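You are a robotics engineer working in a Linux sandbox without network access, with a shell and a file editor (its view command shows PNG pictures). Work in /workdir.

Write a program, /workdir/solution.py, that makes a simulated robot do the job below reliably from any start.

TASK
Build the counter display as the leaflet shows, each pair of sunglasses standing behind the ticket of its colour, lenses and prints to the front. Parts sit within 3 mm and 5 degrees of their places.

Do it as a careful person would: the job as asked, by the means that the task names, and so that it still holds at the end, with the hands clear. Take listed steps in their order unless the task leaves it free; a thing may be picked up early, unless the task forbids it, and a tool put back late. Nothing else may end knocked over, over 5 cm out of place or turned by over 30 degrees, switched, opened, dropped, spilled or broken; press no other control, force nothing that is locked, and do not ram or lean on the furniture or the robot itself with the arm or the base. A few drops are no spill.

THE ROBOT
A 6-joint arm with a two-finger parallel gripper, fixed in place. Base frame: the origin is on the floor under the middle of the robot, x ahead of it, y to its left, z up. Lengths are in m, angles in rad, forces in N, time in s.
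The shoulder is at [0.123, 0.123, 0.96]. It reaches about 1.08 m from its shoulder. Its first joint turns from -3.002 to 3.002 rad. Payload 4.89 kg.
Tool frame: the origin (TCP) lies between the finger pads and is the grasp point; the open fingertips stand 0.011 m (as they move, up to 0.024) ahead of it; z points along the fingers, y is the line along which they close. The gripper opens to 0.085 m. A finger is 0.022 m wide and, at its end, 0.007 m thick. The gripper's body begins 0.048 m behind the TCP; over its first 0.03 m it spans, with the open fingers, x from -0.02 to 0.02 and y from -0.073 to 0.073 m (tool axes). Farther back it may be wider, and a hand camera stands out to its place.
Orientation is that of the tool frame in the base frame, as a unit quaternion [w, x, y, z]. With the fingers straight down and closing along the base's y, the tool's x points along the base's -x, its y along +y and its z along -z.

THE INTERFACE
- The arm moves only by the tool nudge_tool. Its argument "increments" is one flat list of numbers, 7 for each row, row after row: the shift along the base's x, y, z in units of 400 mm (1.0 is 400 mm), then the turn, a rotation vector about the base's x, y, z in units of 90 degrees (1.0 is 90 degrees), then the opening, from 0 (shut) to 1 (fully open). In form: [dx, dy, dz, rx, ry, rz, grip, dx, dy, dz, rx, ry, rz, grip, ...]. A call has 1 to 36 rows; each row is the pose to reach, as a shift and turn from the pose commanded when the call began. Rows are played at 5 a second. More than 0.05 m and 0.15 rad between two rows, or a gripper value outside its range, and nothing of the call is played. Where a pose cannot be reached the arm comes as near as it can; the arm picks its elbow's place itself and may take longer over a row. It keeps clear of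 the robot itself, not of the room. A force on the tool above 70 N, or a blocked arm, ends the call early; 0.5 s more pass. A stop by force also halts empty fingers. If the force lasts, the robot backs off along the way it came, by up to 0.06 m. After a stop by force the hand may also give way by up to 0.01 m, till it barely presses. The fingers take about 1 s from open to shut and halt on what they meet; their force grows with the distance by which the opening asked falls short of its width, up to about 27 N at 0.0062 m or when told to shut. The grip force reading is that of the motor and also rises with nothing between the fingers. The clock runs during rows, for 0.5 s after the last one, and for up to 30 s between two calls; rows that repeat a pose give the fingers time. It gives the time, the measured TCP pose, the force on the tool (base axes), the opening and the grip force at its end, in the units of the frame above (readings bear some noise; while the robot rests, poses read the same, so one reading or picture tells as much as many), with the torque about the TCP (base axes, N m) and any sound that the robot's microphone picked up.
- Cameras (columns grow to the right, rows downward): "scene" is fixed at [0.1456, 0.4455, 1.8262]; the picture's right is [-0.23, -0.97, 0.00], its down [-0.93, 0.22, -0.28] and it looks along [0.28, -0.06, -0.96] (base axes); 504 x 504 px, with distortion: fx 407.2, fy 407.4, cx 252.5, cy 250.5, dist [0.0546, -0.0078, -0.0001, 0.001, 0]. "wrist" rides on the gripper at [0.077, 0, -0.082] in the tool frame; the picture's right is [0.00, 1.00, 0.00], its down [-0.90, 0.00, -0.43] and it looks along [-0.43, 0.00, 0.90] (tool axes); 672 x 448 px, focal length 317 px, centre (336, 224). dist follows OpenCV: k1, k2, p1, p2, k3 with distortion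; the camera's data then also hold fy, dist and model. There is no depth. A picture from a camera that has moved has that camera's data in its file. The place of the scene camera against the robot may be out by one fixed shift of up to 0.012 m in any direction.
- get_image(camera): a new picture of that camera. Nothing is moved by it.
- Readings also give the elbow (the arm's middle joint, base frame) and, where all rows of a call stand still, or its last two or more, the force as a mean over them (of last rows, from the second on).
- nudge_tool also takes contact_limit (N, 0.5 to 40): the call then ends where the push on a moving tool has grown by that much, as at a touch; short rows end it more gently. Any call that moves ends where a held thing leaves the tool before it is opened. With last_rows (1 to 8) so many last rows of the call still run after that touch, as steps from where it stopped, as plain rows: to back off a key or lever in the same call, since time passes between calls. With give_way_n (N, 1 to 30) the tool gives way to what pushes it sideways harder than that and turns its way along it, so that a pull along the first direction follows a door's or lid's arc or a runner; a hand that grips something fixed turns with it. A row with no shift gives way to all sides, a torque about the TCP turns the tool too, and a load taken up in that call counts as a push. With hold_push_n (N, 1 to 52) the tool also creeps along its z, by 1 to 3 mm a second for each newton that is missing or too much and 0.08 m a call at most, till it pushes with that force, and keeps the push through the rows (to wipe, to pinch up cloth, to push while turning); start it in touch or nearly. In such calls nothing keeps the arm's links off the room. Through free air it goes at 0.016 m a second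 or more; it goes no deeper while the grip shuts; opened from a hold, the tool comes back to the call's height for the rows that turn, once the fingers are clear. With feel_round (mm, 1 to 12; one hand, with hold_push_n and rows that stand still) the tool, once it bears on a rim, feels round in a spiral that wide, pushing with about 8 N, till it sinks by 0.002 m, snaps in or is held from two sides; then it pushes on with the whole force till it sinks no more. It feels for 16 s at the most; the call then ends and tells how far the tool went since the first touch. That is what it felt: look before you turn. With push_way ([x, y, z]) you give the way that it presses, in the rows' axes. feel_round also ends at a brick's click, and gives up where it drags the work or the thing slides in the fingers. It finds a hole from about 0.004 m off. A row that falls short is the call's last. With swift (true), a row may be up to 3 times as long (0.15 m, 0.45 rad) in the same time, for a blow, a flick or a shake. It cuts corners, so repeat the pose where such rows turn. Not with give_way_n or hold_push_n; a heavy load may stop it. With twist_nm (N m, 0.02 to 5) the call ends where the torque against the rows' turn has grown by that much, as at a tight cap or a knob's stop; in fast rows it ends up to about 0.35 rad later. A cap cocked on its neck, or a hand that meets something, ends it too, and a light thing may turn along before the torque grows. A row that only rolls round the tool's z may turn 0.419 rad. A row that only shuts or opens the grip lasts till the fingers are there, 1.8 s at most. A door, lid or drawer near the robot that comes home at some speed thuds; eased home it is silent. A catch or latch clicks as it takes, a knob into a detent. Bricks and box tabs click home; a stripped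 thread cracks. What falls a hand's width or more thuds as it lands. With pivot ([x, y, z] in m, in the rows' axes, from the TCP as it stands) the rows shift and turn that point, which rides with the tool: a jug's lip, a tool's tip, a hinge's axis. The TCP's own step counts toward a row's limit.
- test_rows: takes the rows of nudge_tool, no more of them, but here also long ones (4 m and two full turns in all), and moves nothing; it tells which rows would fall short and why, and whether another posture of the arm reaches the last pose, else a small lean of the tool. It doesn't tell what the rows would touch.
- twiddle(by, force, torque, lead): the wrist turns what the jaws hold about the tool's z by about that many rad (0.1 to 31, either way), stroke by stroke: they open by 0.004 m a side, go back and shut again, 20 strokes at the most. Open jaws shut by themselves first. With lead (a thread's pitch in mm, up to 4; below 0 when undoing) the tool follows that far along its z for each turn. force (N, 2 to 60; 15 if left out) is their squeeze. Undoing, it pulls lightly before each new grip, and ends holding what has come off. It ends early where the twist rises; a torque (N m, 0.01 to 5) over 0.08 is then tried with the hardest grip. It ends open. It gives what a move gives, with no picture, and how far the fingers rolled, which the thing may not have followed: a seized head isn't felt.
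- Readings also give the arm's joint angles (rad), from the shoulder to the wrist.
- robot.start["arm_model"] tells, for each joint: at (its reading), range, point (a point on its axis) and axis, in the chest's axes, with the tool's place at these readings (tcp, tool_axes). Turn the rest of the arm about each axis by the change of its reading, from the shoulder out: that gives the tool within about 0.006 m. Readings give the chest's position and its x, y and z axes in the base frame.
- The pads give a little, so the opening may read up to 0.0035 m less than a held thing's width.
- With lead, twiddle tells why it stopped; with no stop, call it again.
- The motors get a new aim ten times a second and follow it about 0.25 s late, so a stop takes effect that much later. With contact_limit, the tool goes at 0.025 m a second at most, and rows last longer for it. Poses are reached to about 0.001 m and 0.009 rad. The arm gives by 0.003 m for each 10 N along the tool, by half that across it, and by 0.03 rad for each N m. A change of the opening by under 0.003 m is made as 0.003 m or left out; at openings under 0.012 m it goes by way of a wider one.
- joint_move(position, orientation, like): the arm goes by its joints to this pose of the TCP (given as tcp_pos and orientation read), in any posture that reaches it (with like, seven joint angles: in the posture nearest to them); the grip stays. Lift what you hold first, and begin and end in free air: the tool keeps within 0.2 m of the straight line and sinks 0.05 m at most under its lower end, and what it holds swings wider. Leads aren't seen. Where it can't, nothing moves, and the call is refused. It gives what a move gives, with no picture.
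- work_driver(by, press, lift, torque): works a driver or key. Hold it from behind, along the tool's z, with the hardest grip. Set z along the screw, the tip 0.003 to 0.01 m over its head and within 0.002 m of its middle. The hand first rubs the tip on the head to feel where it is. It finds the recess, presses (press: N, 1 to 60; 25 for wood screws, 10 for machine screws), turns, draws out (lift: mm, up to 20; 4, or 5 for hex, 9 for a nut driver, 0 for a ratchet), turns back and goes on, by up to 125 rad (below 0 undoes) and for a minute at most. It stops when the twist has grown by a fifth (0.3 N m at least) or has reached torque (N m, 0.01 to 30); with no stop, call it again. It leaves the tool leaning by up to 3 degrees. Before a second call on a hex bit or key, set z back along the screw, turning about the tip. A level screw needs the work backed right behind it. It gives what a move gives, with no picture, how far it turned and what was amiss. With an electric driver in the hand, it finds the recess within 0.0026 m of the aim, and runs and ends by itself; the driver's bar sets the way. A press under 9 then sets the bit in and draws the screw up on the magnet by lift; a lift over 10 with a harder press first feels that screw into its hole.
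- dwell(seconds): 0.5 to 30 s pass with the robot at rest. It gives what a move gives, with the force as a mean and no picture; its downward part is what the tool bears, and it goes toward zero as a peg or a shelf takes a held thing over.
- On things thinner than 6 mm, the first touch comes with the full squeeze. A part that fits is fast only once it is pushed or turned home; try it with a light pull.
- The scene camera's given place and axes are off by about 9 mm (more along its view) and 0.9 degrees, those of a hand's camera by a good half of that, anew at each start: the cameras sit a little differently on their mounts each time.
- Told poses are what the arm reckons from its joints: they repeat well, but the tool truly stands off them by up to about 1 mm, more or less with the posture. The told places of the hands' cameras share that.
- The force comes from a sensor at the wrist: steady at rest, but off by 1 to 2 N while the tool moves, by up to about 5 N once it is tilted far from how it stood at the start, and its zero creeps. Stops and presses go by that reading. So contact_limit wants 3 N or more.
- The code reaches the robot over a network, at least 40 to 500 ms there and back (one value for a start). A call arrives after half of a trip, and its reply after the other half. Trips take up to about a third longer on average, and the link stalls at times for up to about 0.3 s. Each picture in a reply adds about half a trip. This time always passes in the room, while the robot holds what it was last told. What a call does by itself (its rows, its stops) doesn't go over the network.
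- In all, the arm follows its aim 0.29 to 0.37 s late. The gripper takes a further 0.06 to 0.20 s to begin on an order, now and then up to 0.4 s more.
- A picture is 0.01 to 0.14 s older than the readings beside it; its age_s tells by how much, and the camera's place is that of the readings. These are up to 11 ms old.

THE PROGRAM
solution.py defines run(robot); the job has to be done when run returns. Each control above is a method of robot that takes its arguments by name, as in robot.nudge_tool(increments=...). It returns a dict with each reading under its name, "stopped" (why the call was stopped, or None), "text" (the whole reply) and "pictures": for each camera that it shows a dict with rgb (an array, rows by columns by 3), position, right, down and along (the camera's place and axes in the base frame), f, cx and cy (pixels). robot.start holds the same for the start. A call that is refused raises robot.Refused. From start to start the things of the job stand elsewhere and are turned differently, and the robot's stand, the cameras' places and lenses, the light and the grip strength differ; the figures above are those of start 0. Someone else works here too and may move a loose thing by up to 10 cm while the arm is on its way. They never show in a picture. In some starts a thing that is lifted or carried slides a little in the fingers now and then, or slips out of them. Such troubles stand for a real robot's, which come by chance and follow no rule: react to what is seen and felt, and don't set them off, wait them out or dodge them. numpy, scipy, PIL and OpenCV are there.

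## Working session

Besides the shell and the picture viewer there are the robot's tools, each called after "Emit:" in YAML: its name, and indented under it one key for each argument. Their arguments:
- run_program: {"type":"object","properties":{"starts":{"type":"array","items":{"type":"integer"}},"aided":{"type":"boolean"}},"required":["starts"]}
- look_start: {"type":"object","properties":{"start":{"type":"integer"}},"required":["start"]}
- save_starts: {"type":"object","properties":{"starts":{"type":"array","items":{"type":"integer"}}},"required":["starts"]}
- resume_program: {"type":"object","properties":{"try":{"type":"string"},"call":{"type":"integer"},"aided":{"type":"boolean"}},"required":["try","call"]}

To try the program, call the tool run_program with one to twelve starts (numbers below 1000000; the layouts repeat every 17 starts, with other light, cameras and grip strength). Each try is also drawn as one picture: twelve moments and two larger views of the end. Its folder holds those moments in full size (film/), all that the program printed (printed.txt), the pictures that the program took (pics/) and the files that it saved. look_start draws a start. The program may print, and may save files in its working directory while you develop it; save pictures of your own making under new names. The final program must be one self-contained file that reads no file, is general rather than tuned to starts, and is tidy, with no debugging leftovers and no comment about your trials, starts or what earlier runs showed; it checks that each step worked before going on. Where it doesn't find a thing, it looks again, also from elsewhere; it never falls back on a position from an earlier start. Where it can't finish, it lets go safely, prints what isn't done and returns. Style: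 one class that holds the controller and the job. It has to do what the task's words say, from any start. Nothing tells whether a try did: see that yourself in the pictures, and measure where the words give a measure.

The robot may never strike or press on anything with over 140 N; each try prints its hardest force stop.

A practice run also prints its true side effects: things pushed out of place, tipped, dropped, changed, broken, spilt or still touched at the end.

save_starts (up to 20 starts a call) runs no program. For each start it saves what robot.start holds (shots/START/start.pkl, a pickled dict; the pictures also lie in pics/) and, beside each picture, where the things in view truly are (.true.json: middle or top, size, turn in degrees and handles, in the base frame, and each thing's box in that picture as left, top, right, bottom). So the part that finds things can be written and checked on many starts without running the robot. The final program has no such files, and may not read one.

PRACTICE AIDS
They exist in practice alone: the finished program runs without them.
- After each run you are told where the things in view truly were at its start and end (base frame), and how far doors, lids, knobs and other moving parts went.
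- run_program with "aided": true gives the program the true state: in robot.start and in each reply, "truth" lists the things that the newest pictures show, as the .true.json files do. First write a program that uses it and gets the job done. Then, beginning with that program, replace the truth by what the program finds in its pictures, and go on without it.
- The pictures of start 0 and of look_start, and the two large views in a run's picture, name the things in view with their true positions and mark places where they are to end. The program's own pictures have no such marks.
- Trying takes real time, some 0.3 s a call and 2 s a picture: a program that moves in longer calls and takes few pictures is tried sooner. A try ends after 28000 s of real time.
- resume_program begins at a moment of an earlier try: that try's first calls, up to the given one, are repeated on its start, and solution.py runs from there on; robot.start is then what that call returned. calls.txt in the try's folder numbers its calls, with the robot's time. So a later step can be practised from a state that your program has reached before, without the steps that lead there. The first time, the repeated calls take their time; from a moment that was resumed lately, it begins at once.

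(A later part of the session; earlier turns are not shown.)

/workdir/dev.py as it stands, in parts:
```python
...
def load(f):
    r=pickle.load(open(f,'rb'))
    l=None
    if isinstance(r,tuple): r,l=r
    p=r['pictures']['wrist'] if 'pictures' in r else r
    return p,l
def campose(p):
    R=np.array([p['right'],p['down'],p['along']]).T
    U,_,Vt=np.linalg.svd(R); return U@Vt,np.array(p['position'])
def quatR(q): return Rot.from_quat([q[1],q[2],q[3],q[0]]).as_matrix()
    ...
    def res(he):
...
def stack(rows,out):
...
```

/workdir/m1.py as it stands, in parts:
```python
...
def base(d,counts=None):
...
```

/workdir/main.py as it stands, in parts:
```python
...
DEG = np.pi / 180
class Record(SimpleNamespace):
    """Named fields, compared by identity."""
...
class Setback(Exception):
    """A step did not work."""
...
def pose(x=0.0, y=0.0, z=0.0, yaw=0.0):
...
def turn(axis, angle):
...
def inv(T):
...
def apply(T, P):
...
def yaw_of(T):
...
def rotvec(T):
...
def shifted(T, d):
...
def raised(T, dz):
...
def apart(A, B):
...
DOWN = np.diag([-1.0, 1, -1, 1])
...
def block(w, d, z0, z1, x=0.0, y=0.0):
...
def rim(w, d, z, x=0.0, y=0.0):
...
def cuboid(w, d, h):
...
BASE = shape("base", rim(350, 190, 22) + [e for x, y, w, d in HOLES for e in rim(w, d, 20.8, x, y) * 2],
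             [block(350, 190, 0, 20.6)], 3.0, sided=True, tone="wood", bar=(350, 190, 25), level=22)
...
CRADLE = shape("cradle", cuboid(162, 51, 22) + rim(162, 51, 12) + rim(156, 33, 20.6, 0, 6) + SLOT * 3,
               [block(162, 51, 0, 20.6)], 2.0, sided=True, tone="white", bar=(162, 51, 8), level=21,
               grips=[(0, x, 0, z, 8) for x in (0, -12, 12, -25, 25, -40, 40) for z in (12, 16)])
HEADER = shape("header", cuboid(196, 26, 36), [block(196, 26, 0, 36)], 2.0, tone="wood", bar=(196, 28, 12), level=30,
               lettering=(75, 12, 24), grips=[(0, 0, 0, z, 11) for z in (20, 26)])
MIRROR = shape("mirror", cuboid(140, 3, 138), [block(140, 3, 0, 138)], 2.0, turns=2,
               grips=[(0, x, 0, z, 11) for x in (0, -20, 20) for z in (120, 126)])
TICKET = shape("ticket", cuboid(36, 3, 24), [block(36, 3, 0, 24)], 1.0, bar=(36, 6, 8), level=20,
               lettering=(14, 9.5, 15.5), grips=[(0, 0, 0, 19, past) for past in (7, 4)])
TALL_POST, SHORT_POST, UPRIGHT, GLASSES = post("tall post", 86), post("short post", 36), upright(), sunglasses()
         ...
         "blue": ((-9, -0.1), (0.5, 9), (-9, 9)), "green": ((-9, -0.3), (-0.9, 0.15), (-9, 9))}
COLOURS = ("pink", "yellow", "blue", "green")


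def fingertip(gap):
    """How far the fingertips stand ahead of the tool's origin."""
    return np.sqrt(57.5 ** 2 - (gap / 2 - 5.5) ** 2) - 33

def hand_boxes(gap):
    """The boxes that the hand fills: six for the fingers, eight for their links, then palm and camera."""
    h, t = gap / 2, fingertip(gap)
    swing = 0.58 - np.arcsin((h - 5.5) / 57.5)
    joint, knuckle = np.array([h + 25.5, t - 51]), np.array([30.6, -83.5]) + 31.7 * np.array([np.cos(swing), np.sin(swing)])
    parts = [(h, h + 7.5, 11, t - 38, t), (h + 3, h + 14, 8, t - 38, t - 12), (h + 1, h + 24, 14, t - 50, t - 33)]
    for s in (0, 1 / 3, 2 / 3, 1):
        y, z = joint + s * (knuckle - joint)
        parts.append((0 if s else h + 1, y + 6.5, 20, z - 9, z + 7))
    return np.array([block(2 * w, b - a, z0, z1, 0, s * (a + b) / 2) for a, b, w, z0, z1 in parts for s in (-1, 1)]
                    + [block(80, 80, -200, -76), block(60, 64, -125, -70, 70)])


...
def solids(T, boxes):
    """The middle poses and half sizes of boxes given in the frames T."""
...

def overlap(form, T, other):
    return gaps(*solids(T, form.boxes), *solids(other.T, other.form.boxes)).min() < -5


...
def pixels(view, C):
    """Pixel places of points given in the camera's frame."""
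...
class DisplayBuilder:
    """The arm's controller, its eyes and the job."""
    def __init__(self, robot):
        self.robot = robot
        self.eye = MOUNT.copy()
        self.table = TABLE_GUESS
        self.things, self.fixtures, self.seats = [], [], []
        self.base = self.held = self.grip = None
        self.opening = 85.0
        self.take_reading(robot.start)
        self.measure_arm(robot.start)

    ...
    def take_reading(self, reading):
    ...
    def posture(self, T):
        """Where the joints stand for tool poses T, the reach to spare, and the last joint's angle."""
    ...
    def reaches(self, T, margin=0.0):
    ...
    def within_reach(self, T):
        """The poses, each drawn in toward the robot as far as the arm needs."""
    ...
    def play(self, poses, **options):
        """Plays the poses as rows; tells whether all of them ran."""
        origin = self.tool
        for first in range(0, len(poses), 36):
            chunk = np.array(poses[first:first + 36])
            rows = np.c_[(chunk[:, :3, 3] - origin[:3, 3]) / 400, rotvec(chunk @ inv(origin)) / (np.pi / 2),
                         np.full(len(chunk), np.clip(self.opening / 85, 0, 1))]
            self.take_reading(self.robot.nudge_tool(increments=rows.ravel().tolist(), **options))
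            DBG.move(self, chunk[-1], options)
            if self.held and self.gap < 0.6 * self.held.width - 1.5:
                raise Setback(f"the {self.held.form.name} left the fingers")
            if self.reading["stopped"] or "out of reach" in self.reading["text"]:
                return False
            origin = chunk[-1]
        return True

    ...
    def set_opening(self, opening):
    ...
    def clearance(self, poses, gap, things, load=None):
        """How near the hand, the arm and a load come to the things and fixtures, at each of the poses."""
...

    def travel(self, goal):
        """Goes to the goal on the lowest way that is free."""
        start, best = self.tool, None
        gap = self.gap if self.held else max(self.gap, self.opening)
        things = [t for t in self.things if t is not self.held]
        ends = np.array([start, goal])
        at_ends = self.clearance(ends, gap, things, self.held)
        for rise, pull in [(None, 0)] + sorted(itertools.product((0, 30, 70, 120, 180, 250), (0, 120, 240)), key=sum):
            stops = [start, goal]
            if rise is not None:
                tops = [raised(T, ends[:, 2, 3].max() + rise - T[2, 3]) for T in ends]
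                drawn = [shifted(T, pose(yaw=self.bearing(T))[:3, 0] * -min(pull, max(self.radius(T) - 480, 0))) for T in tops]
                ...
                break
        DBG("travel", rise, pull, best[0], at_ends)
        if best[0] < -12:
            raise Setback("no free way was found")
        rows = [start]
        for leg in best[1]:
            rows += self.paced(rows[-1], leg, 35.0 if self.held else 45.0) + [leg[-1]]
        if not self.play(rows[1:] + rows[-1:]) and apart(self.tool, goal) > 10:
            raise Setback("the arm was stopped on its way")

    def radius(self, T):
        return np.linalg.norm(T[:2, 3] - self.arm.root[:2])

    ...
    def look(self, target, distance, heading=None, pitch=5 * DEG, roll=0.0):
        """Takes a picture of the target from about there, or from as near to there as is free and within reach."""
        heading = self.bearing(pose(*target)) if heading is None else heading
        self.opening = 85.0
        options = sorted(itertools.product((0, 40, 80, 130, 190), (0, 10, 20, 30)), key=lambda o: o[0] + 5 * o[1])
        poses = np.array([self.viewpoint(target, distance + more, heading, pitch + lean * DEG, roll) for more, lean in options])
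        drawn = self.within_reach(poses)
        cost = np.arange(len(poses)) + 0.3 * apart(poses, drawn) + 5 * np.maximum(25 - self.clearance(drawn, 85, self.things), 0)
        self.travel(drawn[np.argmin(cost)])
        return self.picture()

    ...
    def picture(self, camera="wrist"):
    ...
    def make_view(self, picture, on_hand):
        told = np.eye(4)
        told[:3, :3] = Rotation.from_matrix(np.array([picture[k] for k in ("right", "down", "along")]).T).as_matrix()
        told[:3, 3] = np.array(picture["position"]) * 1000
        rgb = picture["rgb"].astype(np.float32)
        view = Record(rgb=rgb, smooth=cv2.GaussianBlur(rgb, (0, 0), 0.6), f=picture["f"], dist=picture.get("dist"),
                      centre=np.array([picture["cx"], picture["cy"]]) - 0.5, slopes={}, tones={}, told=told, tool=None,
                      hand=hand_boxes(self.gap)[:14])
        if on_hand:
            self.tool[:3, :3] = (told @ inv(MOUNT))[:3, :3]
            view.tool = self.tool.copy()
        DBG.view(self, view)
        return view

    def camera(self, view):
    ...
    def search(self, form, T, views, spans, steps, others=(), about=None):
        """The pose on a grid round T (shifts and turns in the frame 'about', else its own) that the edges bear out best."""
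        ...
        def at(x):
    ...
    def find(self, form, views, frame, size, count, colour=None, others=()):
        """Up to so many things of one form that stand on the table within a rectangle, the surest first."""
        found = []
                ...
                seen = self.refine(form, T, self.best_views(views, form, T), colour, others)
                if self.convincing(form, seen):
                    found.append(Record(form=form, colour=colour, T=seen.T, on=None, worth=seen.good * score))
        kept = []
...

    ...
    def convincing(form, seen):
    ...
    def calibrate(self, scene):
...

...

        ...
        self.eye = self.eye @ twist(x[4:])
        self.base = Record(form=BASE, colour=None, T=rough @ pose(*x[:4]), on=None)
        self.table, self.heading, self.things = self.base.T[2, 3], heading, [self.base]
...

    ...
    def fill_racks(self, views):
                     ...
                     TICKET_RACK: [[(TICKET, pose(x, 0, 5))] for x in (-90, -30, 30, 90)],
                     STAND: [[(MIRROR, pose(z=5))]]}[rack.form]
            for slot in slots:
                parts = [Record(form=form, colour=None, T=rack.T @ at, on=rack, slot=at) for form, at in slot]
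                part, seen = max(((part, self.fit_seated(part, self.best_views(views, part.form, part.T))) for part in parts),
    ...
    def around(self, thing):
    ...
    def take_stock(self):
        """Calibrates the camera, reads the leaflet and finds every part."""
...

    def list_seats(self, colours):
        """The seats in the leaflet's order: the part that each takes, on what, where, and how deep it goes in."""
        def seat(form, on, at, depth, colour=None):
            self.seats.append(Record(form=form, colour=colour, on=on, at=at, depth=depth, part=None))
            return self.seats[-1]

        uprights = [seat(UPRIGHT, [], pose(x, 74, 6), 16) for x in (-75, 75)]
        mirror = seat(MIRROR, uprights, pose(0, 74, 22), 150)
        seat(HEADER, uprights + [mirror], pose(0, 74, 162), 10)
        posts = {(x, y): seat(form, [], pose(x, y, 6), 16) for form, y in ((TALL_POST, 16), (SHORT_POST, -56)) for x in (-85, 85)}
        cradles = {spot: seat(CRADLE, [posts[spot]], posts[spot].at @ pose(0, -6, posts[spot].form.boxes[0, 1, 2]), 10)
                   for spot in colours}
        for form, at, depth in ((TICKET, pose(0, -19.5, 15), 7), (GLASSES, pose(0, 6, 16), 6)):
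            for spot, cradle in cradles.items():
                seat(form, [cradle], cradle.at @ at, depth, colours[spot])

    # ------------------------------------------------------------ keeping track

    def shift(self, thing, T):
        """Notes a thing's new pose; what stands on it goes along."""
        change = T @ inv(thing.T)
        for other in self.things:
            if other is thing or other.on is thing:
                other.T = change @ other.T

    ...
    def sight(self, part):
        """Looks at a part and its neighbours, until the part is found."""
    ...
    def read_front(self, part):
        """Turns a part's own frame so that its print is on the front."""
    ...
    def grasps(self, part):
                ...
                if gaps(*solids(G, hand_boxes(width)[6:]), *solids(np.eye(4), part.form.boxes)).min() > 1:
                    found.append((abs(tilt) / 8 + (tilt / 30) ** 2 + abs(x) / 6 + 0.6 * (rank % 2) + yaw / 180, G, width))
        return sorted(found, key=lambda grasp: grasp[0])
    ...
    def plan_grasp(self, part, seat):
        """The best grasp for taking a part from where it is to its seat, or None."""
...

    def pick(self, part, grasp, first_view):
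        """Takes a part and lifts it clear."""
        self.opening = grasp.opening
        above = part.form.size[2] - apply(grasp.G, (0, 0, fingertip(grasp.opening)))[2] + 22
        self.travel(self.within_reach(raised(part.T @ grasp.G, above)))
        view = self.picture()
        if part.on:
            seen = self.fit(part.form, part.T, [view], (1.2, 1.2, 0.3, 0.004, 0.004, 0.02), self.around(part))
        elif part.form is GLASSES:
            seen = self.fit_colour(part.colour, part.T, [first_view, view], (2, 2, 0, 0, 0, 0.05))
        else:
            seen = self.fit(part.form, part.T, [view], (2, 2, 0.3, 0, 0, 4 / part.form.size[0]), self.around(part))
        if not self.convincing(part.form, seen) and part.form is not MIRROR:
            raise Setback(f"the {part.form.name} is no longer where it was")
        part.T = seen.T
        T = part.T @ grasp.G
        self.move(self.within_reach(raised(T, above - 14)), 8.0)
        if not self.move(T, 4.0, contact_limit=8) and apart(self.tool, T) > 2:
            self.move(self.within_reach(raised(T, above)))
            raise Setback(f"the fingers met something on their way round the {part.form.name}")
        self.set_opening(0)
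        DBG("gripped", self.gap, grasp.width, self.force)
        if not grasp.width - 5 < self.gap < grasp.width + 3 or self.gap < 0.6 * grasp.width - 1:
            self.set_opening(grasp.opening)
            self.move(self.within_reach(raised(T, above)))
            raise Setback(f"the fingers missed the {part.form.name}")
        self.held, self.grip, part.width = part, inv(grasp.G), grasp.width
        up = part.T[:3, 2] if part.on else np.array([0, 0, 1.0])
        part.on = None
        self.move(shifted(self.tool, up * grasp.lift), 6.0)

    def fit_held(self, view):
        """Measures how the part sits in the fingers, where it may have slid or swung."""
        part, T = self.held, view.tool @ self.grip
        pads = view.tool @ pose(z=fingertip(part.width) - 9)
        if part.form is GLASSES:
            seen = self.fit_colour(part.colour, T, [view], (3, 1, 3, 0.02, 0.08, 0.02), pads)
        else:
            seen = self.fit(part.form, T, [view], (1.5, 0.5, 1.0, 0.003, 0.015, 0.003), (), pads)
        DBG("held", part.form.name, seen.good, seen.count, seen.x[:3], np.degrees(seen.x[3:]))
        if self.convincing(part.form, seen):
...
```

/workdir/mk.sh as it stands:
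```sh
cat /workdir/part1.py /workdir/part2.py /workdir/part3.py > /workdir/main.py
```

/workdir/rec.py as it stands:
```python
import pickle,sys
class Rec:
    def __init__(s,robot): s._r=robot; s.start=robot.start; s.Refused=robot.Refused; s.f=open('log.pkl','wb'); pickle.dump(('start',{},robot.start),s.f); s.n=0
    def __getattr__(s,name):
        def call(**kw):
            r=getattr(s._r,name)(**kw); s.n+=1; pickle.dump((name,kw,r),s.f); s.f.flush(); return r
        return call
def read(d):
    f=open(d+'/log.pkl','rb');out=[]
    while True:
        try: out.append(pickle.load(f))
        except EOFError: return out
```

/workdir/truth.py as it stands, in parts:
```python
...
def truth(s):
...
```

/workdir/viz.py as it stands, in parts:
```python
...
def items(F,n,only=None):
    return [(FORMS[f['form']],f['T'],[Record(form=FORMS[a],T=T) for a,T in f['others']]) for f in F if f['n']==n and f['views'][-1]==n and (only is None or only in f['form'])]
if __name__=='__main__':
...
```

View /workdir/v/a.png

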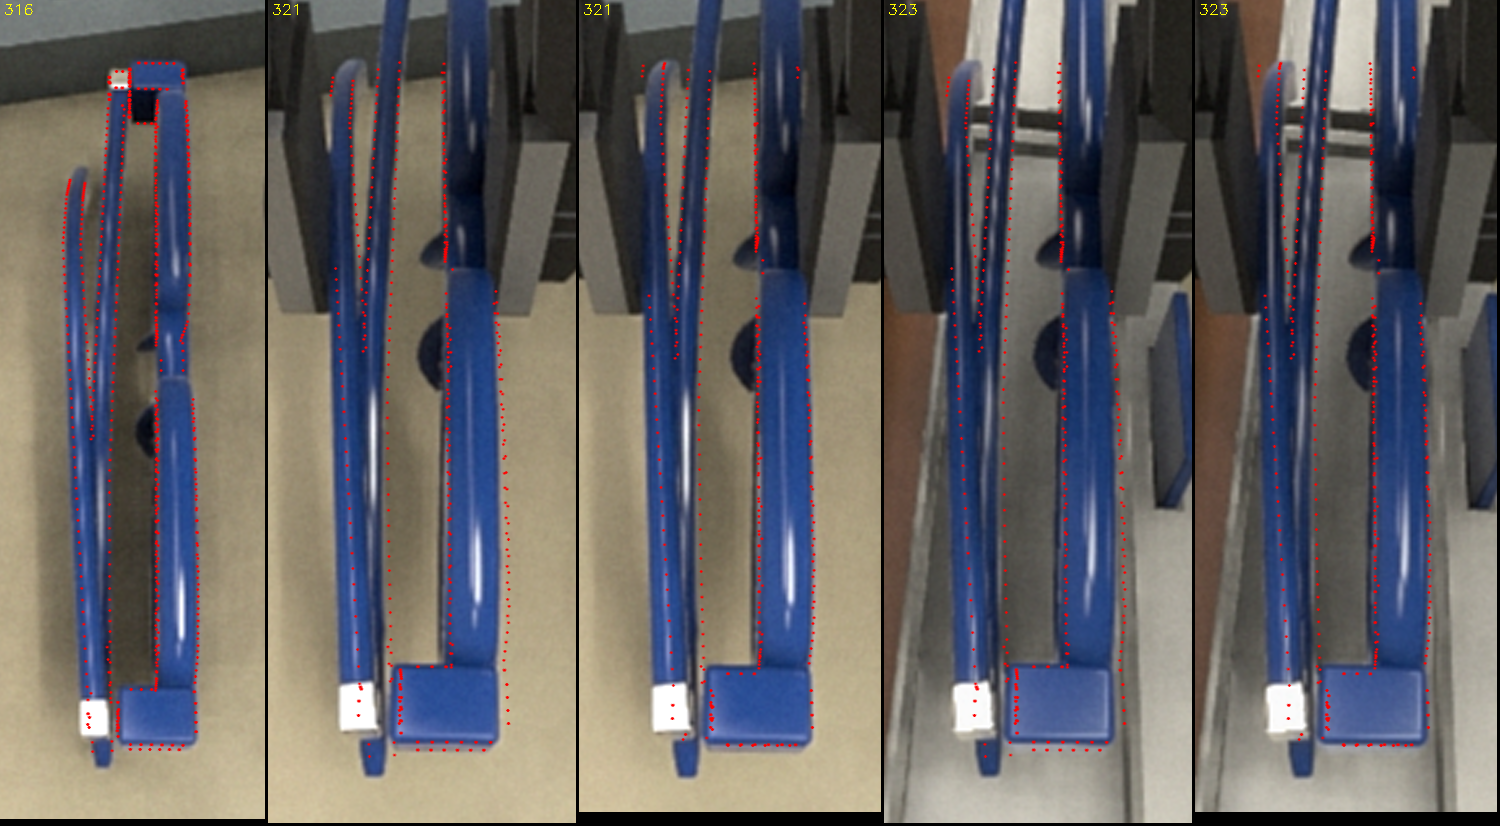

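```bash
cd /workdir; python3 - <<'E'
s=open('part1.py').read()
s=s.replace("parts.append((0 if s else h + 1, y + 6.5, 20, z - 9, z + 7))","parts.append((min(h + 1, h + 1 + s * (5 - h)), y + 6.5, 20, z - 9, z + 7))")
s=s.replace('cuboid(140, 3, 138), [block(140, 3, 0, 138)]','cuboid(140, 3, 138) + rim(140, 3, 138)[1::2] * 5 + rim(140, 3, 0)[1::2] * 3, [block(140, 3, 0, 138)]')
open('part1.py','w').write(s)

s=open('part2.py').read()
s=s.replace('''            self.take_reading(self.robot.nudge_tool(increments=rows.ravel().tolist(), **options))
''','''            try:
                self.take_reading(self.robot.nudge_tool(increments=rows.ravel().tolist(), **options))
            except self.robot.Refused as refusal:
                raise Setback(f"a move was refused: {refusal}")
''')
s=s.replace('''                raise Setback(f"the {self.held.form.name} left the fingers")
''','''                part, self.held = self.held, None
                part.T, part.astray = self.tool @ self.grip, True
                raise Setback(f"the {part.form.name} left the fingers")
''')
s=s.replace('''    def travel(self, goal):
        """Goes to the goal on the lowest way that is free."""
        start, best = self.tool, None
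''','''    def travel(self, goal, opening=None):
        """Goes to the goal on the lowest way that is free, and arrives with that opening."""
        start, best = self.tool, None
        if opening is not None and self.clearance(start[None], opening, self.things)[0] > 10:
            self.opening = opening
''')
s=s.replace('''            raise Setback("the arm was stopped on its way")
''','''            raise Setback("the arm was stopped on its way")
        if opening not in (None, self.opening):
            self.set_opening(opening)
''')
s=s.replace('''        self.opening = 85.0
        options = sorted''','''        options = sorted''')
s=s.replace('''        cost = np.arange(len(poses)) + 0.3 * apart(poses, drawn) + 5 * np.maximum(25 - self.clearance(drawn, 85, self.things), 0)
        self.travel(drawn[np.argmin(cost)])
''','''        room = self.clearance(drawn, 85, [t for t in self.things if t is not self.held], self.held)
        cost = np.arange(len(poses)) + 0.3 * apart(poses, drawn) + 5 * np.maximum(25 - room, 0)
        self.travel(drawn[np.argmin(cost)], None if self.held else 85.0)
''')
s=s.replace("found.append(Record(form=form, colour=colour, T=seen.T, on=None, worth=seen.good * score))","found.append(thing_at(form, seen.T, colour, worth=seen.good * score))")
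s=s.replace('''            view.tool = self.tool.copy()
''','''            view.tool = self.tool.copy()
            if self.held:
                self.held.T = self.tool @ self.grip
''')
open('part2.py','w').write(s)

s=open('part1.py').read()
s=s.replace('''def overlap(form''','''def thing_at(form, T, colour=None, on=None, **more):
    """A thing of the job; 'on' is the rack or base that carries it, and 'astray' tells that it has to be searched for."""
    return Record(form=form, T=T, colour=colour, on=on, astray=False, **more)


def overlap(form''')
open('part1.py','w').write(s)

s=open('part3.py').read()
s=s.replace("self.base = Record(form=BASE, colour=None, T=rough @ pose(*x[:4]), on=None)","self.base = thing_at(BASE, rough @ pose(*x[:4]))")
s=s.replace("parts = [Record(form=form, colour=None, T=rack.T @ at, on=rack, slot=at) for form, at in slot]","parts = [thing_at(form, rack.T @ at, None, rack, slot=at) for form, at in slot]")
s=s.replace("STAND: [[(MIRROR, pose(z=5))]]","STAND: [[(MIRROR, pose(z=6))]]")
a=s.index("    def list_seats(self");b=s.index("    # ------------------------------------------------------------ keeping track")
s=s[:a]+'''    def list_seats(self, colours):
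        """The seats in the leaflet's order.

        Each tells its step, its part, the seats beneath it, its pose on the base, how deep the part goes in,
        the rims that take it, and how far in front of it the hand stops to see these.
        """
        def seat(step, form, on, at, depth, aside, rims=None, colour=None):
            self.seats.append(Record(step=step, form=form, on=on, at=at, depth=depth, aside=aside, colour=colour, part=None,
                                     mouth=rims and mouth(rims)))
            return self.seats[-1]

        uprights = [seat(1, UPRIGHT, [], pose(x, 74, 6), 16, 28, rim(20.6, 14.6, 14.8)) for x in (-75, 75)]
        mirror = seat(2, MIRROR, uprights, pose(0, 74, 22), 150, 22)
        seat(3, HEADER, uprights + [mirror], pose(0, 74, 160), 12, 45)
        posts = {(x, y): seat(4, form, [], pose(x, y, 6), 16, 28, rim(16.6, 16.6, 14.8))
                 for form, y in ((TALL_POST, 16), (SHORT_POST, -56)) for x in (-85, 85)}
        cradles = {spot: seat(5 + (spot[1] > 0), CRADLE, [posts[spot]], posts[spot].at @ pose(0, -6, posts[spot].form.boxes[0, 1, 2]),
                              10, 55) for spot in colours}
        for spot, cradle in cradles.items():
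            seat(7, TICKET, [cradle], cradle.at @ pose(0, -19.5, 15), 7, 15, rim(36.6, 3.6, 6.2), colours[spot])
        for spot, cradle in cradles.items():
            seat(8, GLASSES, [cradle], cradle.at @ pose(0, 6, 16), 6, 0, None, colours[spot])

'''+s[b:]
s=s.replace("abs(x) / 6 + 0.6","abs(x) / 8 + 0.6")
a=s.index("    def pick(self")
s=s[:a]+'''    def pick(self, part, grasp, first_view):
        """Takes a part and lifts it clear."""
        above = self.headroom(part, part.T @ grasp.G, grasp.opening) + 22
        self.travel(self.within_reach(raised(part.T @ grasp.G, above)), grasp.opening)
        view = self.picture()
        if part.on:
            seen = self.fit(part.form, part.T, [view], (1.2, 1.2, 0.3, 0.004, 0.004, 0.02), self.around(part))
        else:
            seen = self.fit(part.form, part.T, [view], (2, 2, 0.3, 0, 0, 4 / part.form.size[0]), self.around(part))
        DBG("pregrasp", seen.good, seen.count, seen.x[:3], np.degrees(seen.x[3:]))
        if not self.convincing(part.form, seen) and part.form is not MIRROR:
            raise Setback(f"the {part.form.name} is no longer where it was")
        part.T = seen.T
        T = part.T @ grasp.G
        self.move(self.within_reach(raised(T, above - 14)), 8.0)
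        if not self.move(T, 4.0, contact_limit=8) and apart(self.tool, T) > 2:
            self.move(self.within_reach(raised(T, above)))
            raise Setback(f"the fingers met something on their way round the {part.form.name}")
        self.set_opening(0)
        DBG("gripped", self.gap, grasp.width, self.force, (inv(T) @ self.tool)[:3, 3])
        if not grasp.width - 5 < self.gap < grasp.width + 3 or self.gap < 0.6 * grasp.width - 1:
            self.set_opening(grasp.opening)
            self.move(self.within_reach(raised(T, above)))
            raise Setback(f"the fingers missed the {part.form.name}")
        self.held, self.grip, part.width = part, inv(grasp.G), grasp.width
        self.grip[:3, 3] -= (inv(T) @ self.tool)[:3, 3] * (1, 0, 1)
        up = part.T[:3, 2] if part.on else np.array([0, 0, 1.0])
        part.on = None
        self.move(shifted(self.tool, up * grasp.lift), 6.0)

    @staticmethod
    def headroom(part, T, opening):
        """How far the tool has to rise from T for its fingertips to pass the part's top."""
        return apply(part.T, part.form.P)[:, 2].max() - apply(T, [(x, 0, fingertip(opening)) for x in (-11, 11)])[:, 2].min()

    def fit_held(self, views):
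        """Measures how the part sits in the fingers, where it may have slid or swung."""
        part, form = self.held, self.held.form
        views = [Record(**dict(vars(view), tool=self.tool)) for view in views]
        pads = self.tool @ pose(z=fingertip(part.width) - 9)
        sigma = (1.5, 0.5, 1.0, 0.003, 0.015, 0.003)
        seen = self.fit(form, self.tool @ self.grip, views, sigma, (), pads)
        step = 1 / np.linalg.norm(apply(inv(pads) @ seen.T, form.P)[:, ::2], axis=1).max()
        stay = self.search(form, seen.T, views, (0,) * 6, (1,) * 6)[1]
        T, score = self.search(form, seen.T, views, (8, 0, 8, 0, 0.2, 0), (1, 1, 1, 1, 1.5 * step, 1), (), pads)
        slid = self.fit(form, T, views, sigma, (), pads)
        D = inv(pads) @ slid.T @ inv(seen.T) @ pads
        DBG("held", form.name, seen.good, seen.count, seen.x[:3], np.degrees(seen.x[3:]), "wide", stay, score, slid.good, D[:3, 3], np.degrees(rotvec(D))[1])
        if score > stay + 0.08 and slid.good > seen.good:
            seen = slid
        if self.convincing(form, seen):
            self.grip = inv(self.tool) @ seen.T
        part.T = self.tool @ self.grip

    def measure_seat(self, seat, view):
        """The pose that a part takes in its seat, from what the picture shows of the base and of the parts beneath."""
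        seen = self.fit(BASE, self.base.T, [view], (1.5, 1.5, 0.5, 0, 0, 0.004), self.around(self.base))
        DBG("base", seen.good, seen.count, seen.x[:3], np.degrees(seen.x[5]))
        if self.convincing(BASE, seen):
            self.shift(self.base, seen.T)
        elif seen.count >= 40:
            return None
        goal = self.base.T @ seat.at
        offsets = []
        for below in (s for s in seat.on if s.form is not MIRROR):
            part = below.part
            if part.form is CRADLE:
                seen = self.fit(CRADLE, part.T, [view], (0.7, 0.7, 0.4, 0.002, 0.002, 0.015), self.around(part))
            else:
                seen = self.fit(part.form, part.T, [view], (0.7, 0.7, 0.3, 0.01, 0.01, 0.015), self.around(part))
            DBG("carrier", part.form.name, seen.good, seen.count, (inv(self.base.T @ below.at) @ seen.T)[:3, 3], np.degrees(rotvec(inv(self.base.T @ below.at) @ seen.T)))
            if self.convincing(part.form, seen):
                part.T = seen.T
            if part.form is CRADLE:
                goal = part.T @ inv(below.at) @ seat.at
                goal = pose(*goal[:3, 3], yaw_of(goal))
            else:
                top = (0, 0, part.form.size[2])
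                offsets.append(apply(part.T, top) - apply(self.base.T @ below.at, top))
        if offsets:
            goal = shifted(goal, np.mean(offsets, axis=0) * (1, 1, 0))
        if seat.mouth:
            T = self.search(seat.mouth, goal, [view], (1.5, 1.5, 0, 0, 0, 0), (0.5, 0.5, 1, 1, 1, 1), [self.held])[0]
            seen = self.fit(seat.mouth, T, [view], (1, 1, 0, 0, 0, 0.006), [self.held])
            DBG("mouth", seen.good, seen.count, (inv(goal) @ seen.T)[:3, 3], np.degrees(seen.x[5]))
            if seen.count >= 30 and seen.good > 0.6:
                goal = seen.T
        return goal

    def insert(self, seat, goal, offsets):
        """Lowers the held part into its seat, trying beside the aim where it lands on the rim; tells whether it went in.

        A ticket is only set down, as a push would tip its cradle.
        """
        home = goal @ inv(self.grip)
        floor, limit = {TICKET: (0.5, 4), GLASSES: (-3, 4)}.get(seat.form, (-6, 8))
        for offset in offsets:
            aim = shifted(home, goal[:3, :2] @ offset)
            self.move(raised(aim, seat.depth + 3), 4.0)
            self.move(raised(aim, seat.depth + 1.5), 4.0, contact_limit=limit)
            heights = np.r_[np.arange(seat.depth + 1, max(seat.depth - 12, 8), -1.2), np.arange(seat.depth - 12, 8, -4),
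                            np.arange(floor, min(8, seat.depth + 1), 1.0)[::-1], floor]
            self.play([raised(aim, h) for h in heights], contact_limit=limit)
            left = self.tool[2, 3] - home[2, 3]
            DBG("insert", offset, left, self.force, (inv(goal) @ self.tool @ self.grip)[:3, 3])
            if left < min(0.35 * seat.depth + 0.5, 8):
                return True
            self.move(raised(self.tool, seat.depth + 3 - left), 4.0)
        return False

    def place(self, seat, grasp):
        """Carries the held part to its seat, puts it in and lets go."""
        part = self.held
        self.fit_held([self.picture()])
        for offsets in AIMS:
            self.travel(raised(self.base.T @ pose(0, -seat.aside) @ seat.at @ grasp.turn @ inv(self.grip), seat.depth + 8))
            views = [self.picture()]
            self.fit_held(views)
            goal = self.measure_seat(seat, views[0])
            if goal is None:
                self.sight(self.base)
                continue
            if seat.aside:
                self.move(raised(goal @ grasp.turn @ inv(self.grip), seat.depth + 8), 10.0)
                self.fit_held(views + [self.picture()])
            if self.insert(seat, goal @ grasp.turn, offsets):
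                break
            self.move(raised(self.tool, 5), 4.0)
        else:
            raise Setback(f"the {seat.form.name} did not go into its seat")
        part.T, part.on, part.slot, self.held = self.tool @ self.grip @ inv(grasp.turn), self.base, seat.at, None
        self.set_opening(max(part.width + 7, 13))
        self.move(self.within_reach(raised(self.tool, self.headroom(part, self.tool, self.opening) + 18)), 8.0)
        lean = 0.003 if part.form in (CRADLE, HEADER, GLASSES) else 0.01
        seen = self.fit(part.form, goal, [self.picture()], (1.5, 1.5, 0.7, lean, lean, 0.02), self.around(part))
        DBG("placed", part.form.name, seen.good, seen.count, (inv(self.base.T @ seat.at) @ seen.T)[:3, 3], np.degrees(rotvec(inv(self.base.T @ seat.at) @ seen.T)))
        part.T, seat.part = seen.T if self.convincing(part.form, seen) else goal, part

    def touch_pose(self, T, tilt, yaw):
        """The tool pose that sets the lowest edge of the shut fingertips on the origin of T."""
        return T @ pose(yaw=yaw) @ turn("y", tilt) @ DOWN @ pose(-11 * np.sign(tilt), 0, -fingertip(0))

    def draw_near(self, part, seat):
        """Draws a cradle that is out of reach toward the robot, with the shut fingertips in its recess."""
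        side = np.sign(part.T[:2, 1] @ (self.arm.root[:2] - part.T[:2, 3]))
        start, others = part.T, [t for t in self.things if t is not part]
        for distance in range(20, 260, 15):
            part.T = start @ pose(0, side * (distance - 15))
            if distance > 30 and self.plan_grasp(part, seat):
                break
        part.T = start
        hook = start @ pose(0, 6 + 8 * side, 17.5)
        for tilt, yaw in itertools.product((20, -20, 30, -30, 40, -40, 50, -50), (90, -90)):
            T = self.touch_pose(hook, tilt * DEG, yaw * DEG)
            way = np.array([raised(T, 35), raised(T, 15)] + [shifted(T, start[:3, 1] * side * d) for d in np.linspace(0, distance + 8, 8)])
            self.grip = inv(T) @ start
            if self.reaches(way, 3).all() and self.clearance(way, 0, others, part).min() > 3:
                break
        else:
            raise Setback(f"no grasp was found for the {part.form.name}")
        DBG("draw", distance, tilt, yaw)
        self.travel(way[0], 0.0)
        seen = self.fit(CRADLE, start, [self.picture()], (2, 2, 0.3, 0, 0, 0.03), self.around(part))
        if not self.convincing(CRADLE, seen):
            raise Setback("the cradle is no longer where it was")
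        way = seen.T @ inv(start) @ way
        self.move(way[2], 3.0, contact_limit=5)
        self.move(way[-1], 4.0, contact_limit=15)
        part.T = seen.T @ pose(0, side * distance)
        self.move(raised(self.tool, 40), 8.0)

    def fill(self, seat):
        """Brings a part of the right kind to a seat."""
        parts = [t for t in self.things if t.form is seat.form and t.colour == seat.colour and all(s.part is not t for s in self.seats)]
        part = min(parts, key=lambda t: self.radius(t.T))
        DBG("=====", seat.form.name, seat.colour, seat.at[:3, 3])
        DBG.state(self)
        if part.astray:
            self.look(part.T[:3, 3] * (1, 1, 0) + (0, 0, self.table), 330)
            raise GeneratorExit
        view = self.sight(part)
        if part.form.lettering:
            self.read_front(part)
        grasp = self.plan_grasp(part, seat)
        if grasp is None and part.form is CRADLE:
            self.draw_near(part, seat)
            view = self.sight(part)
            grasp = self.plan_grasp(part, seat)
        if grasp is None:
            raise Setback(f"no grasp was found for the {part.form.name}")
        self.pick(part, grasp, view)
        self.place(seat, grasp)

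    def inspect(self):
        for swing in (-45, 45):
            self.look(apply(self.base.T, (0, 0, 80)), 330, self.heading + swing * DEG, 45 * DEG)

    def build(self):
        try:
            if not self.seats:
                self.take_stock()
            for seat in self.seats:
                for attempt in range(3):
                    try:
                        if not seat.part:
                            self.fill(seat)
                        break
                    except Setback as setback:
                        DBG("SETBACK", setback)
                        if self.held or attempt == 2:
                            raise
            DBG.state(self)
            self.inspect()
        except Setback as setback:
            print("Not done:", setback)
        except GeneratorExit:
            print("astray")


def run(robot):
    DisplayBuilder(robot).build()
'''
open('part3.py','w').write(s)
s=open('part1.py').read()
s=s.replace('''COLOURS = ("pink", "yellow", "blue", "green")
''','''COLOURS = ("pink", "yellow", "blue", "green")

# Where a part is tried, beside its measured seat; the seat is measured anew before each round.
AIMS = [[(0, 0)], [(0, 0), (1.2, 0), (-1.2, 0), (0, 1.2), (0, -1.2)], [(0, 0), (2.4, 0), (-2.4, 0), (0, 2.4), (0, -2.4)],
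        [(1.5, 1.5), (-1.5, -1.5), (1.5, -1.5), (-1.5, 1.5), (3.6, 0), (-3.6, 0)]]
''')
open('part1.py','w').write(s)
E
cat > dbg.py <<'E'
import numpy as np,pickle,time,io
def forms():
    import main
    return {f.name:f for f in vars(main).values() if isinstance(f,main.Record) and hasattr(f,'P')}
def dump(obj,path):
    F={id(f):n for n,f in forms().items()}
    p=pickle.Pickler(open(path,'wb'));p.persistent_id=lambda o:F.get(id(o));p.dump(obj)
def load(path):
    F=forms();u=pickle.Unpickler(open(path,'rb'));u.persistent_load=lambda n:F[n];return u.load()
class D:
    f=None;robot=None;fits=None;echo=False
    def start(s,robot): s.f=open('dbg.txt','w');s.robot=robot;s.fits=open('fits.pkl','wb');s.t=time.time()
    def fmt(s,x):
        if isinstance(x,np.ndarray): return '['+' '.join(s.fmt(v) for v in x)+']'
        if isinstance(x,(list,tuple)): return '('+' '.join(s.fmt(v) for v in x)+')'
        if isinstance(x,(float,np.floating)): return ('%.2f'%x if abs(x)<10 else '%.1f'%x)
        return str(x)
    def __call__(s,*a):
        t='#%d '%(s.robot.n if s.robot else 0)+' '.join(s.fmt(x) for x in a)
        if s.f: s.f.write(t+'\n');s.f.flush()
        if s.echo: print(t)
    def move(s,c,goal,options):
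        r=c.reading
        snd=[l[:90] for l in r['text'].split('\n') if 'reach' in l or 'sound' in l or 'heard' in l]
        if r['stopped'] or snd: s('  move',str(r['stopped'])[:60],c.tool[:3,3]-goal[:3,3],'gap',c.gap,'F',c.force,snd)
    def view(s,c,v): v.n=s.robot.n if s.robot else 0
    def state(s,c):
        if s.f:
            dump({k:v for k,v in vars(c).items() if k not in('robot','reading')},'state%d.pkl'%s.robot.n);pickle.dump(dict(cast=c.cast),open('state.pkl','wb'))
    def fit(s,c,form,res,views,others):
        if s.fits: pickle.dump(dict(n=s.robot.n,form=form.name,T=res.T,good=res.good,count=res.count,eye=c.eye,views=[v.n for v in views],others=[(o.form.name,o.T) for o in others],mouth=form if form.name=='mouth' else None),s.fits);s.fits.flush()
DBG=D()
E
cat > solution.py <<'E'
import sys,os; sys.path.insert(0,'/workdir')
import main,dbg
from rec import Rec
def run(robot):
    robot=Rec(robot); dbg.DBG.start(robot)
    if os.path.exists('/workdir/resume.txt'):
        c=main.DisplayBuilder.__new__(main.DisplayBuilder)
        vars(c).update(dbg.load('/workdir/'+open('/workdir/resume.txt').read().strip()));c.robot=robot
        c.take_reading(robot.dwell(seconds=0.5));c.build()
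    else: main.run(robot)
E
cp solution.py wrapper.py
sed -i "s/return \[(FORMS\[f\['form'\]\],/return [(f.get('mouth') or FORMS[f['form']],/" viz.py
sh mk.sh
cat > p1.py <<'E'
# placement feasibility: cost of best grasp per seat, with a part right under the base's front
from viz import *
import dbg,time
c,V,F,L=load('runs/007_start23',{4})
from truth import truth
for lay in (6,1,2,4,11,5):
    B=[T for n,T in truth(lay) if 'base' in n][0]
    c.base=thing_at(BASE,B);c.things=[c.base];c.seats=[];c.fixtures=[solids(B,np.array([block(2000,800,-50,-6)]))]
    c.list_seats(dict(zip([(x, y) for y in (-56, 16) for x in (-85, 85)],COLOURS)));out=[]
    for seat in c.seats:
        part=thing_at(seat.form,pose(450,-50,740,yaw_of(B)),seat.colour);t=time.time()
        g=c.plan_grasp(part,seat)
        out.append('%s %s'%(seat.form.name[:4],g and '%.0f/x%.0f/t%.0f'%(g.cost,apply(g.G,(0,0,fingertip(g.width)-9))[0],np.degrees(np.arccos(-g.G[2,2])))))
        part.T=B@seat.at;part.on=c.base;seat.part=part;c.things.append(part)
    print(lay,round(c.radius(B)),out)
E
python3 p1.py
```

```text
6 724 ['upri 1/x0/t0', 'upri 1/x0/t0', 'mirr 2/x0/t0', 'head 4/x0/t0', 'tall 4/x0/t8', 'tall 4/x0/t8', 'shor 5/x0/t0', 'shor 5/x0/t0', 'crad 6/x0/t0', 'crad 6/x0/t0', 'crad 11/x-40/t8', 'crad 11/x40/t8', 'tick 4/x0/t0', 'tick 4/x0/t0', 'tick 6/x0/t0', 'tick 6/x0/t0', 'sung 17/x-25/t24', 'sung 17/x-25/t24', 'sung 13/x-25/t24', 'sung 13/x25/t24']
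1 809 ['upri 3/x0/t0', 'upri 3/x0/t0', 'mirr None', 'head 6/x0/t0', 'tall 4/x0/t8', 'tall 4/x0/t8', 'shor 5/x0/t0', 'shor 5/x0/t0', 'crad 5/x0/t0', 'crad 5/x0/t0', 'crad 10/x-40/t8', 'crad 10/x40/t8', 'tick 4/x0/t0', 'tick 4/x0/t0', 'tick 6/x0/t0', 'tick 6/x0/t0', 'sung 17/x-25/t24', 'sung 17/x-25/t24', 'sung 13/x-25/t24', 'sung 13/x25/t24']
2 825 ['upri 4/x0/t8', 'upri 4/x0/t8', 'mirr None', 'head None', 'tall 4/x0/t8', 'tall 4/x0/t8', 'shor 5/x0/t0', 'shor 5/x0/t0', 'crad 5/x0/t0', 'crad 5/x0/t0', 'crad 10/x-40/t8', 'crad 10/x40/t8', 'tick 4/x0/t0', 'tick 4/x0/t0', 'tick 6/x0/t0', 'tick 6/x0/t0', 'sung 17/x-25/t24', 'sung 17/x-25/t24', 'sung 13/x-25/t24', 'sung 13/x25/t24']
4 813 ['upri 4/x0/t8', 'upri 4/x0/t8', 'mirr None', 'head 9/x1/t24', 'tall 4/x0/t8', 'tall 4/x0/t8', 'shor 5/x0/t0', 'shor 5/x0/t0', 'crad 5/x0/t0', 'crad 5/x0/t0', 'crad 10/x-40/t8', 'crad 10/x40/t8', 'tick 4/x0/t0', 'tick 4/x0/t0', 'tick 6/x0/t0', 'tick 6/x0/t0', 'sung 17/x-25/t24', 'sung 17/x-25/t24', 'sung 13/x-25/t24', 'sung 13/x25/t24']
11 811 ['upri 1/x0/t0', 'upri 1/x0/t0', 'mirr 2/x0/t0', 'head 3/x0/t0', 'tall 19/x0/t56', 'tall 19/x0/t56', 'shor 5/x0/t0', 'shor 5/x0/t0', 'crad 5/x0/t0', 'crad 5/x0/t0', 'crad 10/x-40/t8', 'crad 10/x40/t8', 'tick 5/x0/t0', 'tick 6/x0/t0', 'tick 6/x0/t0', 'tick 6/x0/t0', 'sung 17/x-25/t24', 'sung 17/x-25/t24', 'sung 13/x-25/t24', 'sung 13/x25/t24']
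5 738 ['upri 1/x0/t0', 'upri 1/x0/t0', 'mirr 2/x0/t0', 'head 5/x0/t0', 'tall 4/x0/t8', 'tall 4/x0/t8', 'shor 6/x0/t0', 'shor 6/x0/t0', 'crad 7/x0/t0', 'crad 7/x0/t0', 'crad 13/x-40/t8', 'crad 13/x40/t8', 'tick 5/x0/t0', 'tick 5/x0/t0', 'tick 7/x0/t0', 'tick 7/x0/t0', 'sung 18/x-25/t24', 'sung 18/x-25/t24', 'sung 14/x-25/t24', 'sung 13/x25/t24']
```

```bash
cd /workdir; cat > p2.py <<'E'
from viz import *
c,V,F,L=load('runs/007_start23',{4})
from truth import truth
for lay in range(17):
    B=[T for n,T in truth(lay) if 'base' in n][0]
    e=apply(inv(B),c.arm.root)
    out=[]
    for form,z0,zg,w,xs in ((MIRROR,178,126,3,(0,)),(HEADER,178,24,26,(0,))):
        for x in xs:
            sp=[max(c.posture(B@pose(0,74,z0)@pose(x*s,0,zg)@turn('y',s*t*DEG)@DOWN@pose(z=11-fingertip(w))).spare for s in(-1,1)) for t in (0,16,32,40,48,56,64,72,80)]
            out.append(np.round(sp).astype(int))
    print(lay,e[:2].round(),*out)
E
python3 p2.py
```

```text
0 [ 137. -762.] [-2  9 19 24 28 29 27 19 -1] [35 46 54 57 58 57 53 42 20]
1 [   1. -809.] [-35 -33 -30 -28 -26 -25 -25 -27 -40] [  1   2   1   1   0  -1  -4  -9 -23]
2 [  22. -825.] [-50 -49 -48 -48 -47 -46 -47 -51 -67] [-15 -15 -17 -19 -21 -23 -26 -33 -50]
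3 [  72. -775.] [ -7  -2   3   4   5   3  -2 -13 -33] [ 30  35  37  37  35  31  24  10 -12]
4 [ -20. -812.] [-38 -34 -30 -27 -25 -22 -21 -22 -31] [ -3   0   1   1   1   1  -1  -4 -15]
5 [  38. -737.] [30 32 34 33 32 29 27 21  2] [69 71 70 68 64 59 50 42 21]
6 [  15. -723.] [43 45 46 48 49 49 49 44 28] [83 83 81 80 78 76 72 65 47]
7 [  -2. -725.] [42 45 48 50 52 54 54 51 37] [82 83 83 82 81 80 77 72 56]
8 [  40. -753.] [ 16  18  19  19  18  15  12   6 -13] [54 55 55 53 50 44 35 26  6]
9 [ 107. -758.] [ 5 14 22 25 27 27 23 13 -7] [43 51 56 58 58 55 49 37 14]
10 [   1. -769.] [ 2  4  7  9 11 12 13 10 -4] [40 40 40 39 38 37 34 29 14]
11 [-62. 808.] [ 98 102 106 107 106 103  97  86  68] [141 145 146 145 142 137 128 113  92]
12 [ 187. -690.] [ 54  70  87  94 100 104 105  99  80] [ 94 110 124 129 133 135 133 124 103]
13 [ 146. -693.] [59 72 84 89 93 95 93 84 65] [ 99 112 121 125 126 126 121 110  88]
14 [  54. -707.] [57 60 63 64 63 60 54 42 23] [ 97 100 101  99  96  91  82  68  46]
15 [ 169. -705.] [44 59 73 79 84 87 87 80 60] [ 84  98 109 114 117 117 114 105  83]
16 [ -42. -746.] [22 28 35 39 43 46 49 49 42] [61 65 69 70 71 71 70 68 59]
```

```bash
cd /workdir; python3 - <<'E'
import cv2,numpy as np
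from truth import *
from dev import stack
import pickle
ims=[]
for lay in (1,2,4,0,3,10):
    B=[T for n,T in truth(lay) if 'base' in n][0]
    p=pickle.load(open('shots/%d/start.pkl'%lay,'rb'))['pictures']['scene']
    R=np.array([p['right'],p['down'],p['along']]).T;t=np.array(p['position'])*1000
    X,Y=np.meshgrid(np.arange(-480,480,1.4),np.arange(260,-330,-1.4))
    C=(apply(B,np.stack([X,Y,0*X+15],-1))-t)@R
    uv=pixels(Record(dist=p['dist'],f=p['f'],centre=np.array([p['cx'],p['cy']])-.5),C).astype(np.float32)
    im=cv2.remap(p['rgb'][...,::-1].copy(),uv[...,0],uv[...,1],cv2.INTER_CUBIC);cv2.putText(im,str(lay),(5,20),0,.7,(0,0,255),2)
    im[int((260+145)/1.4),::5]=(0,0,255)
    ims.append(im)
stack([ims[:2],ims[2:4],ims[4:]],'v/a.png')
E
```

```text
(no output)
```

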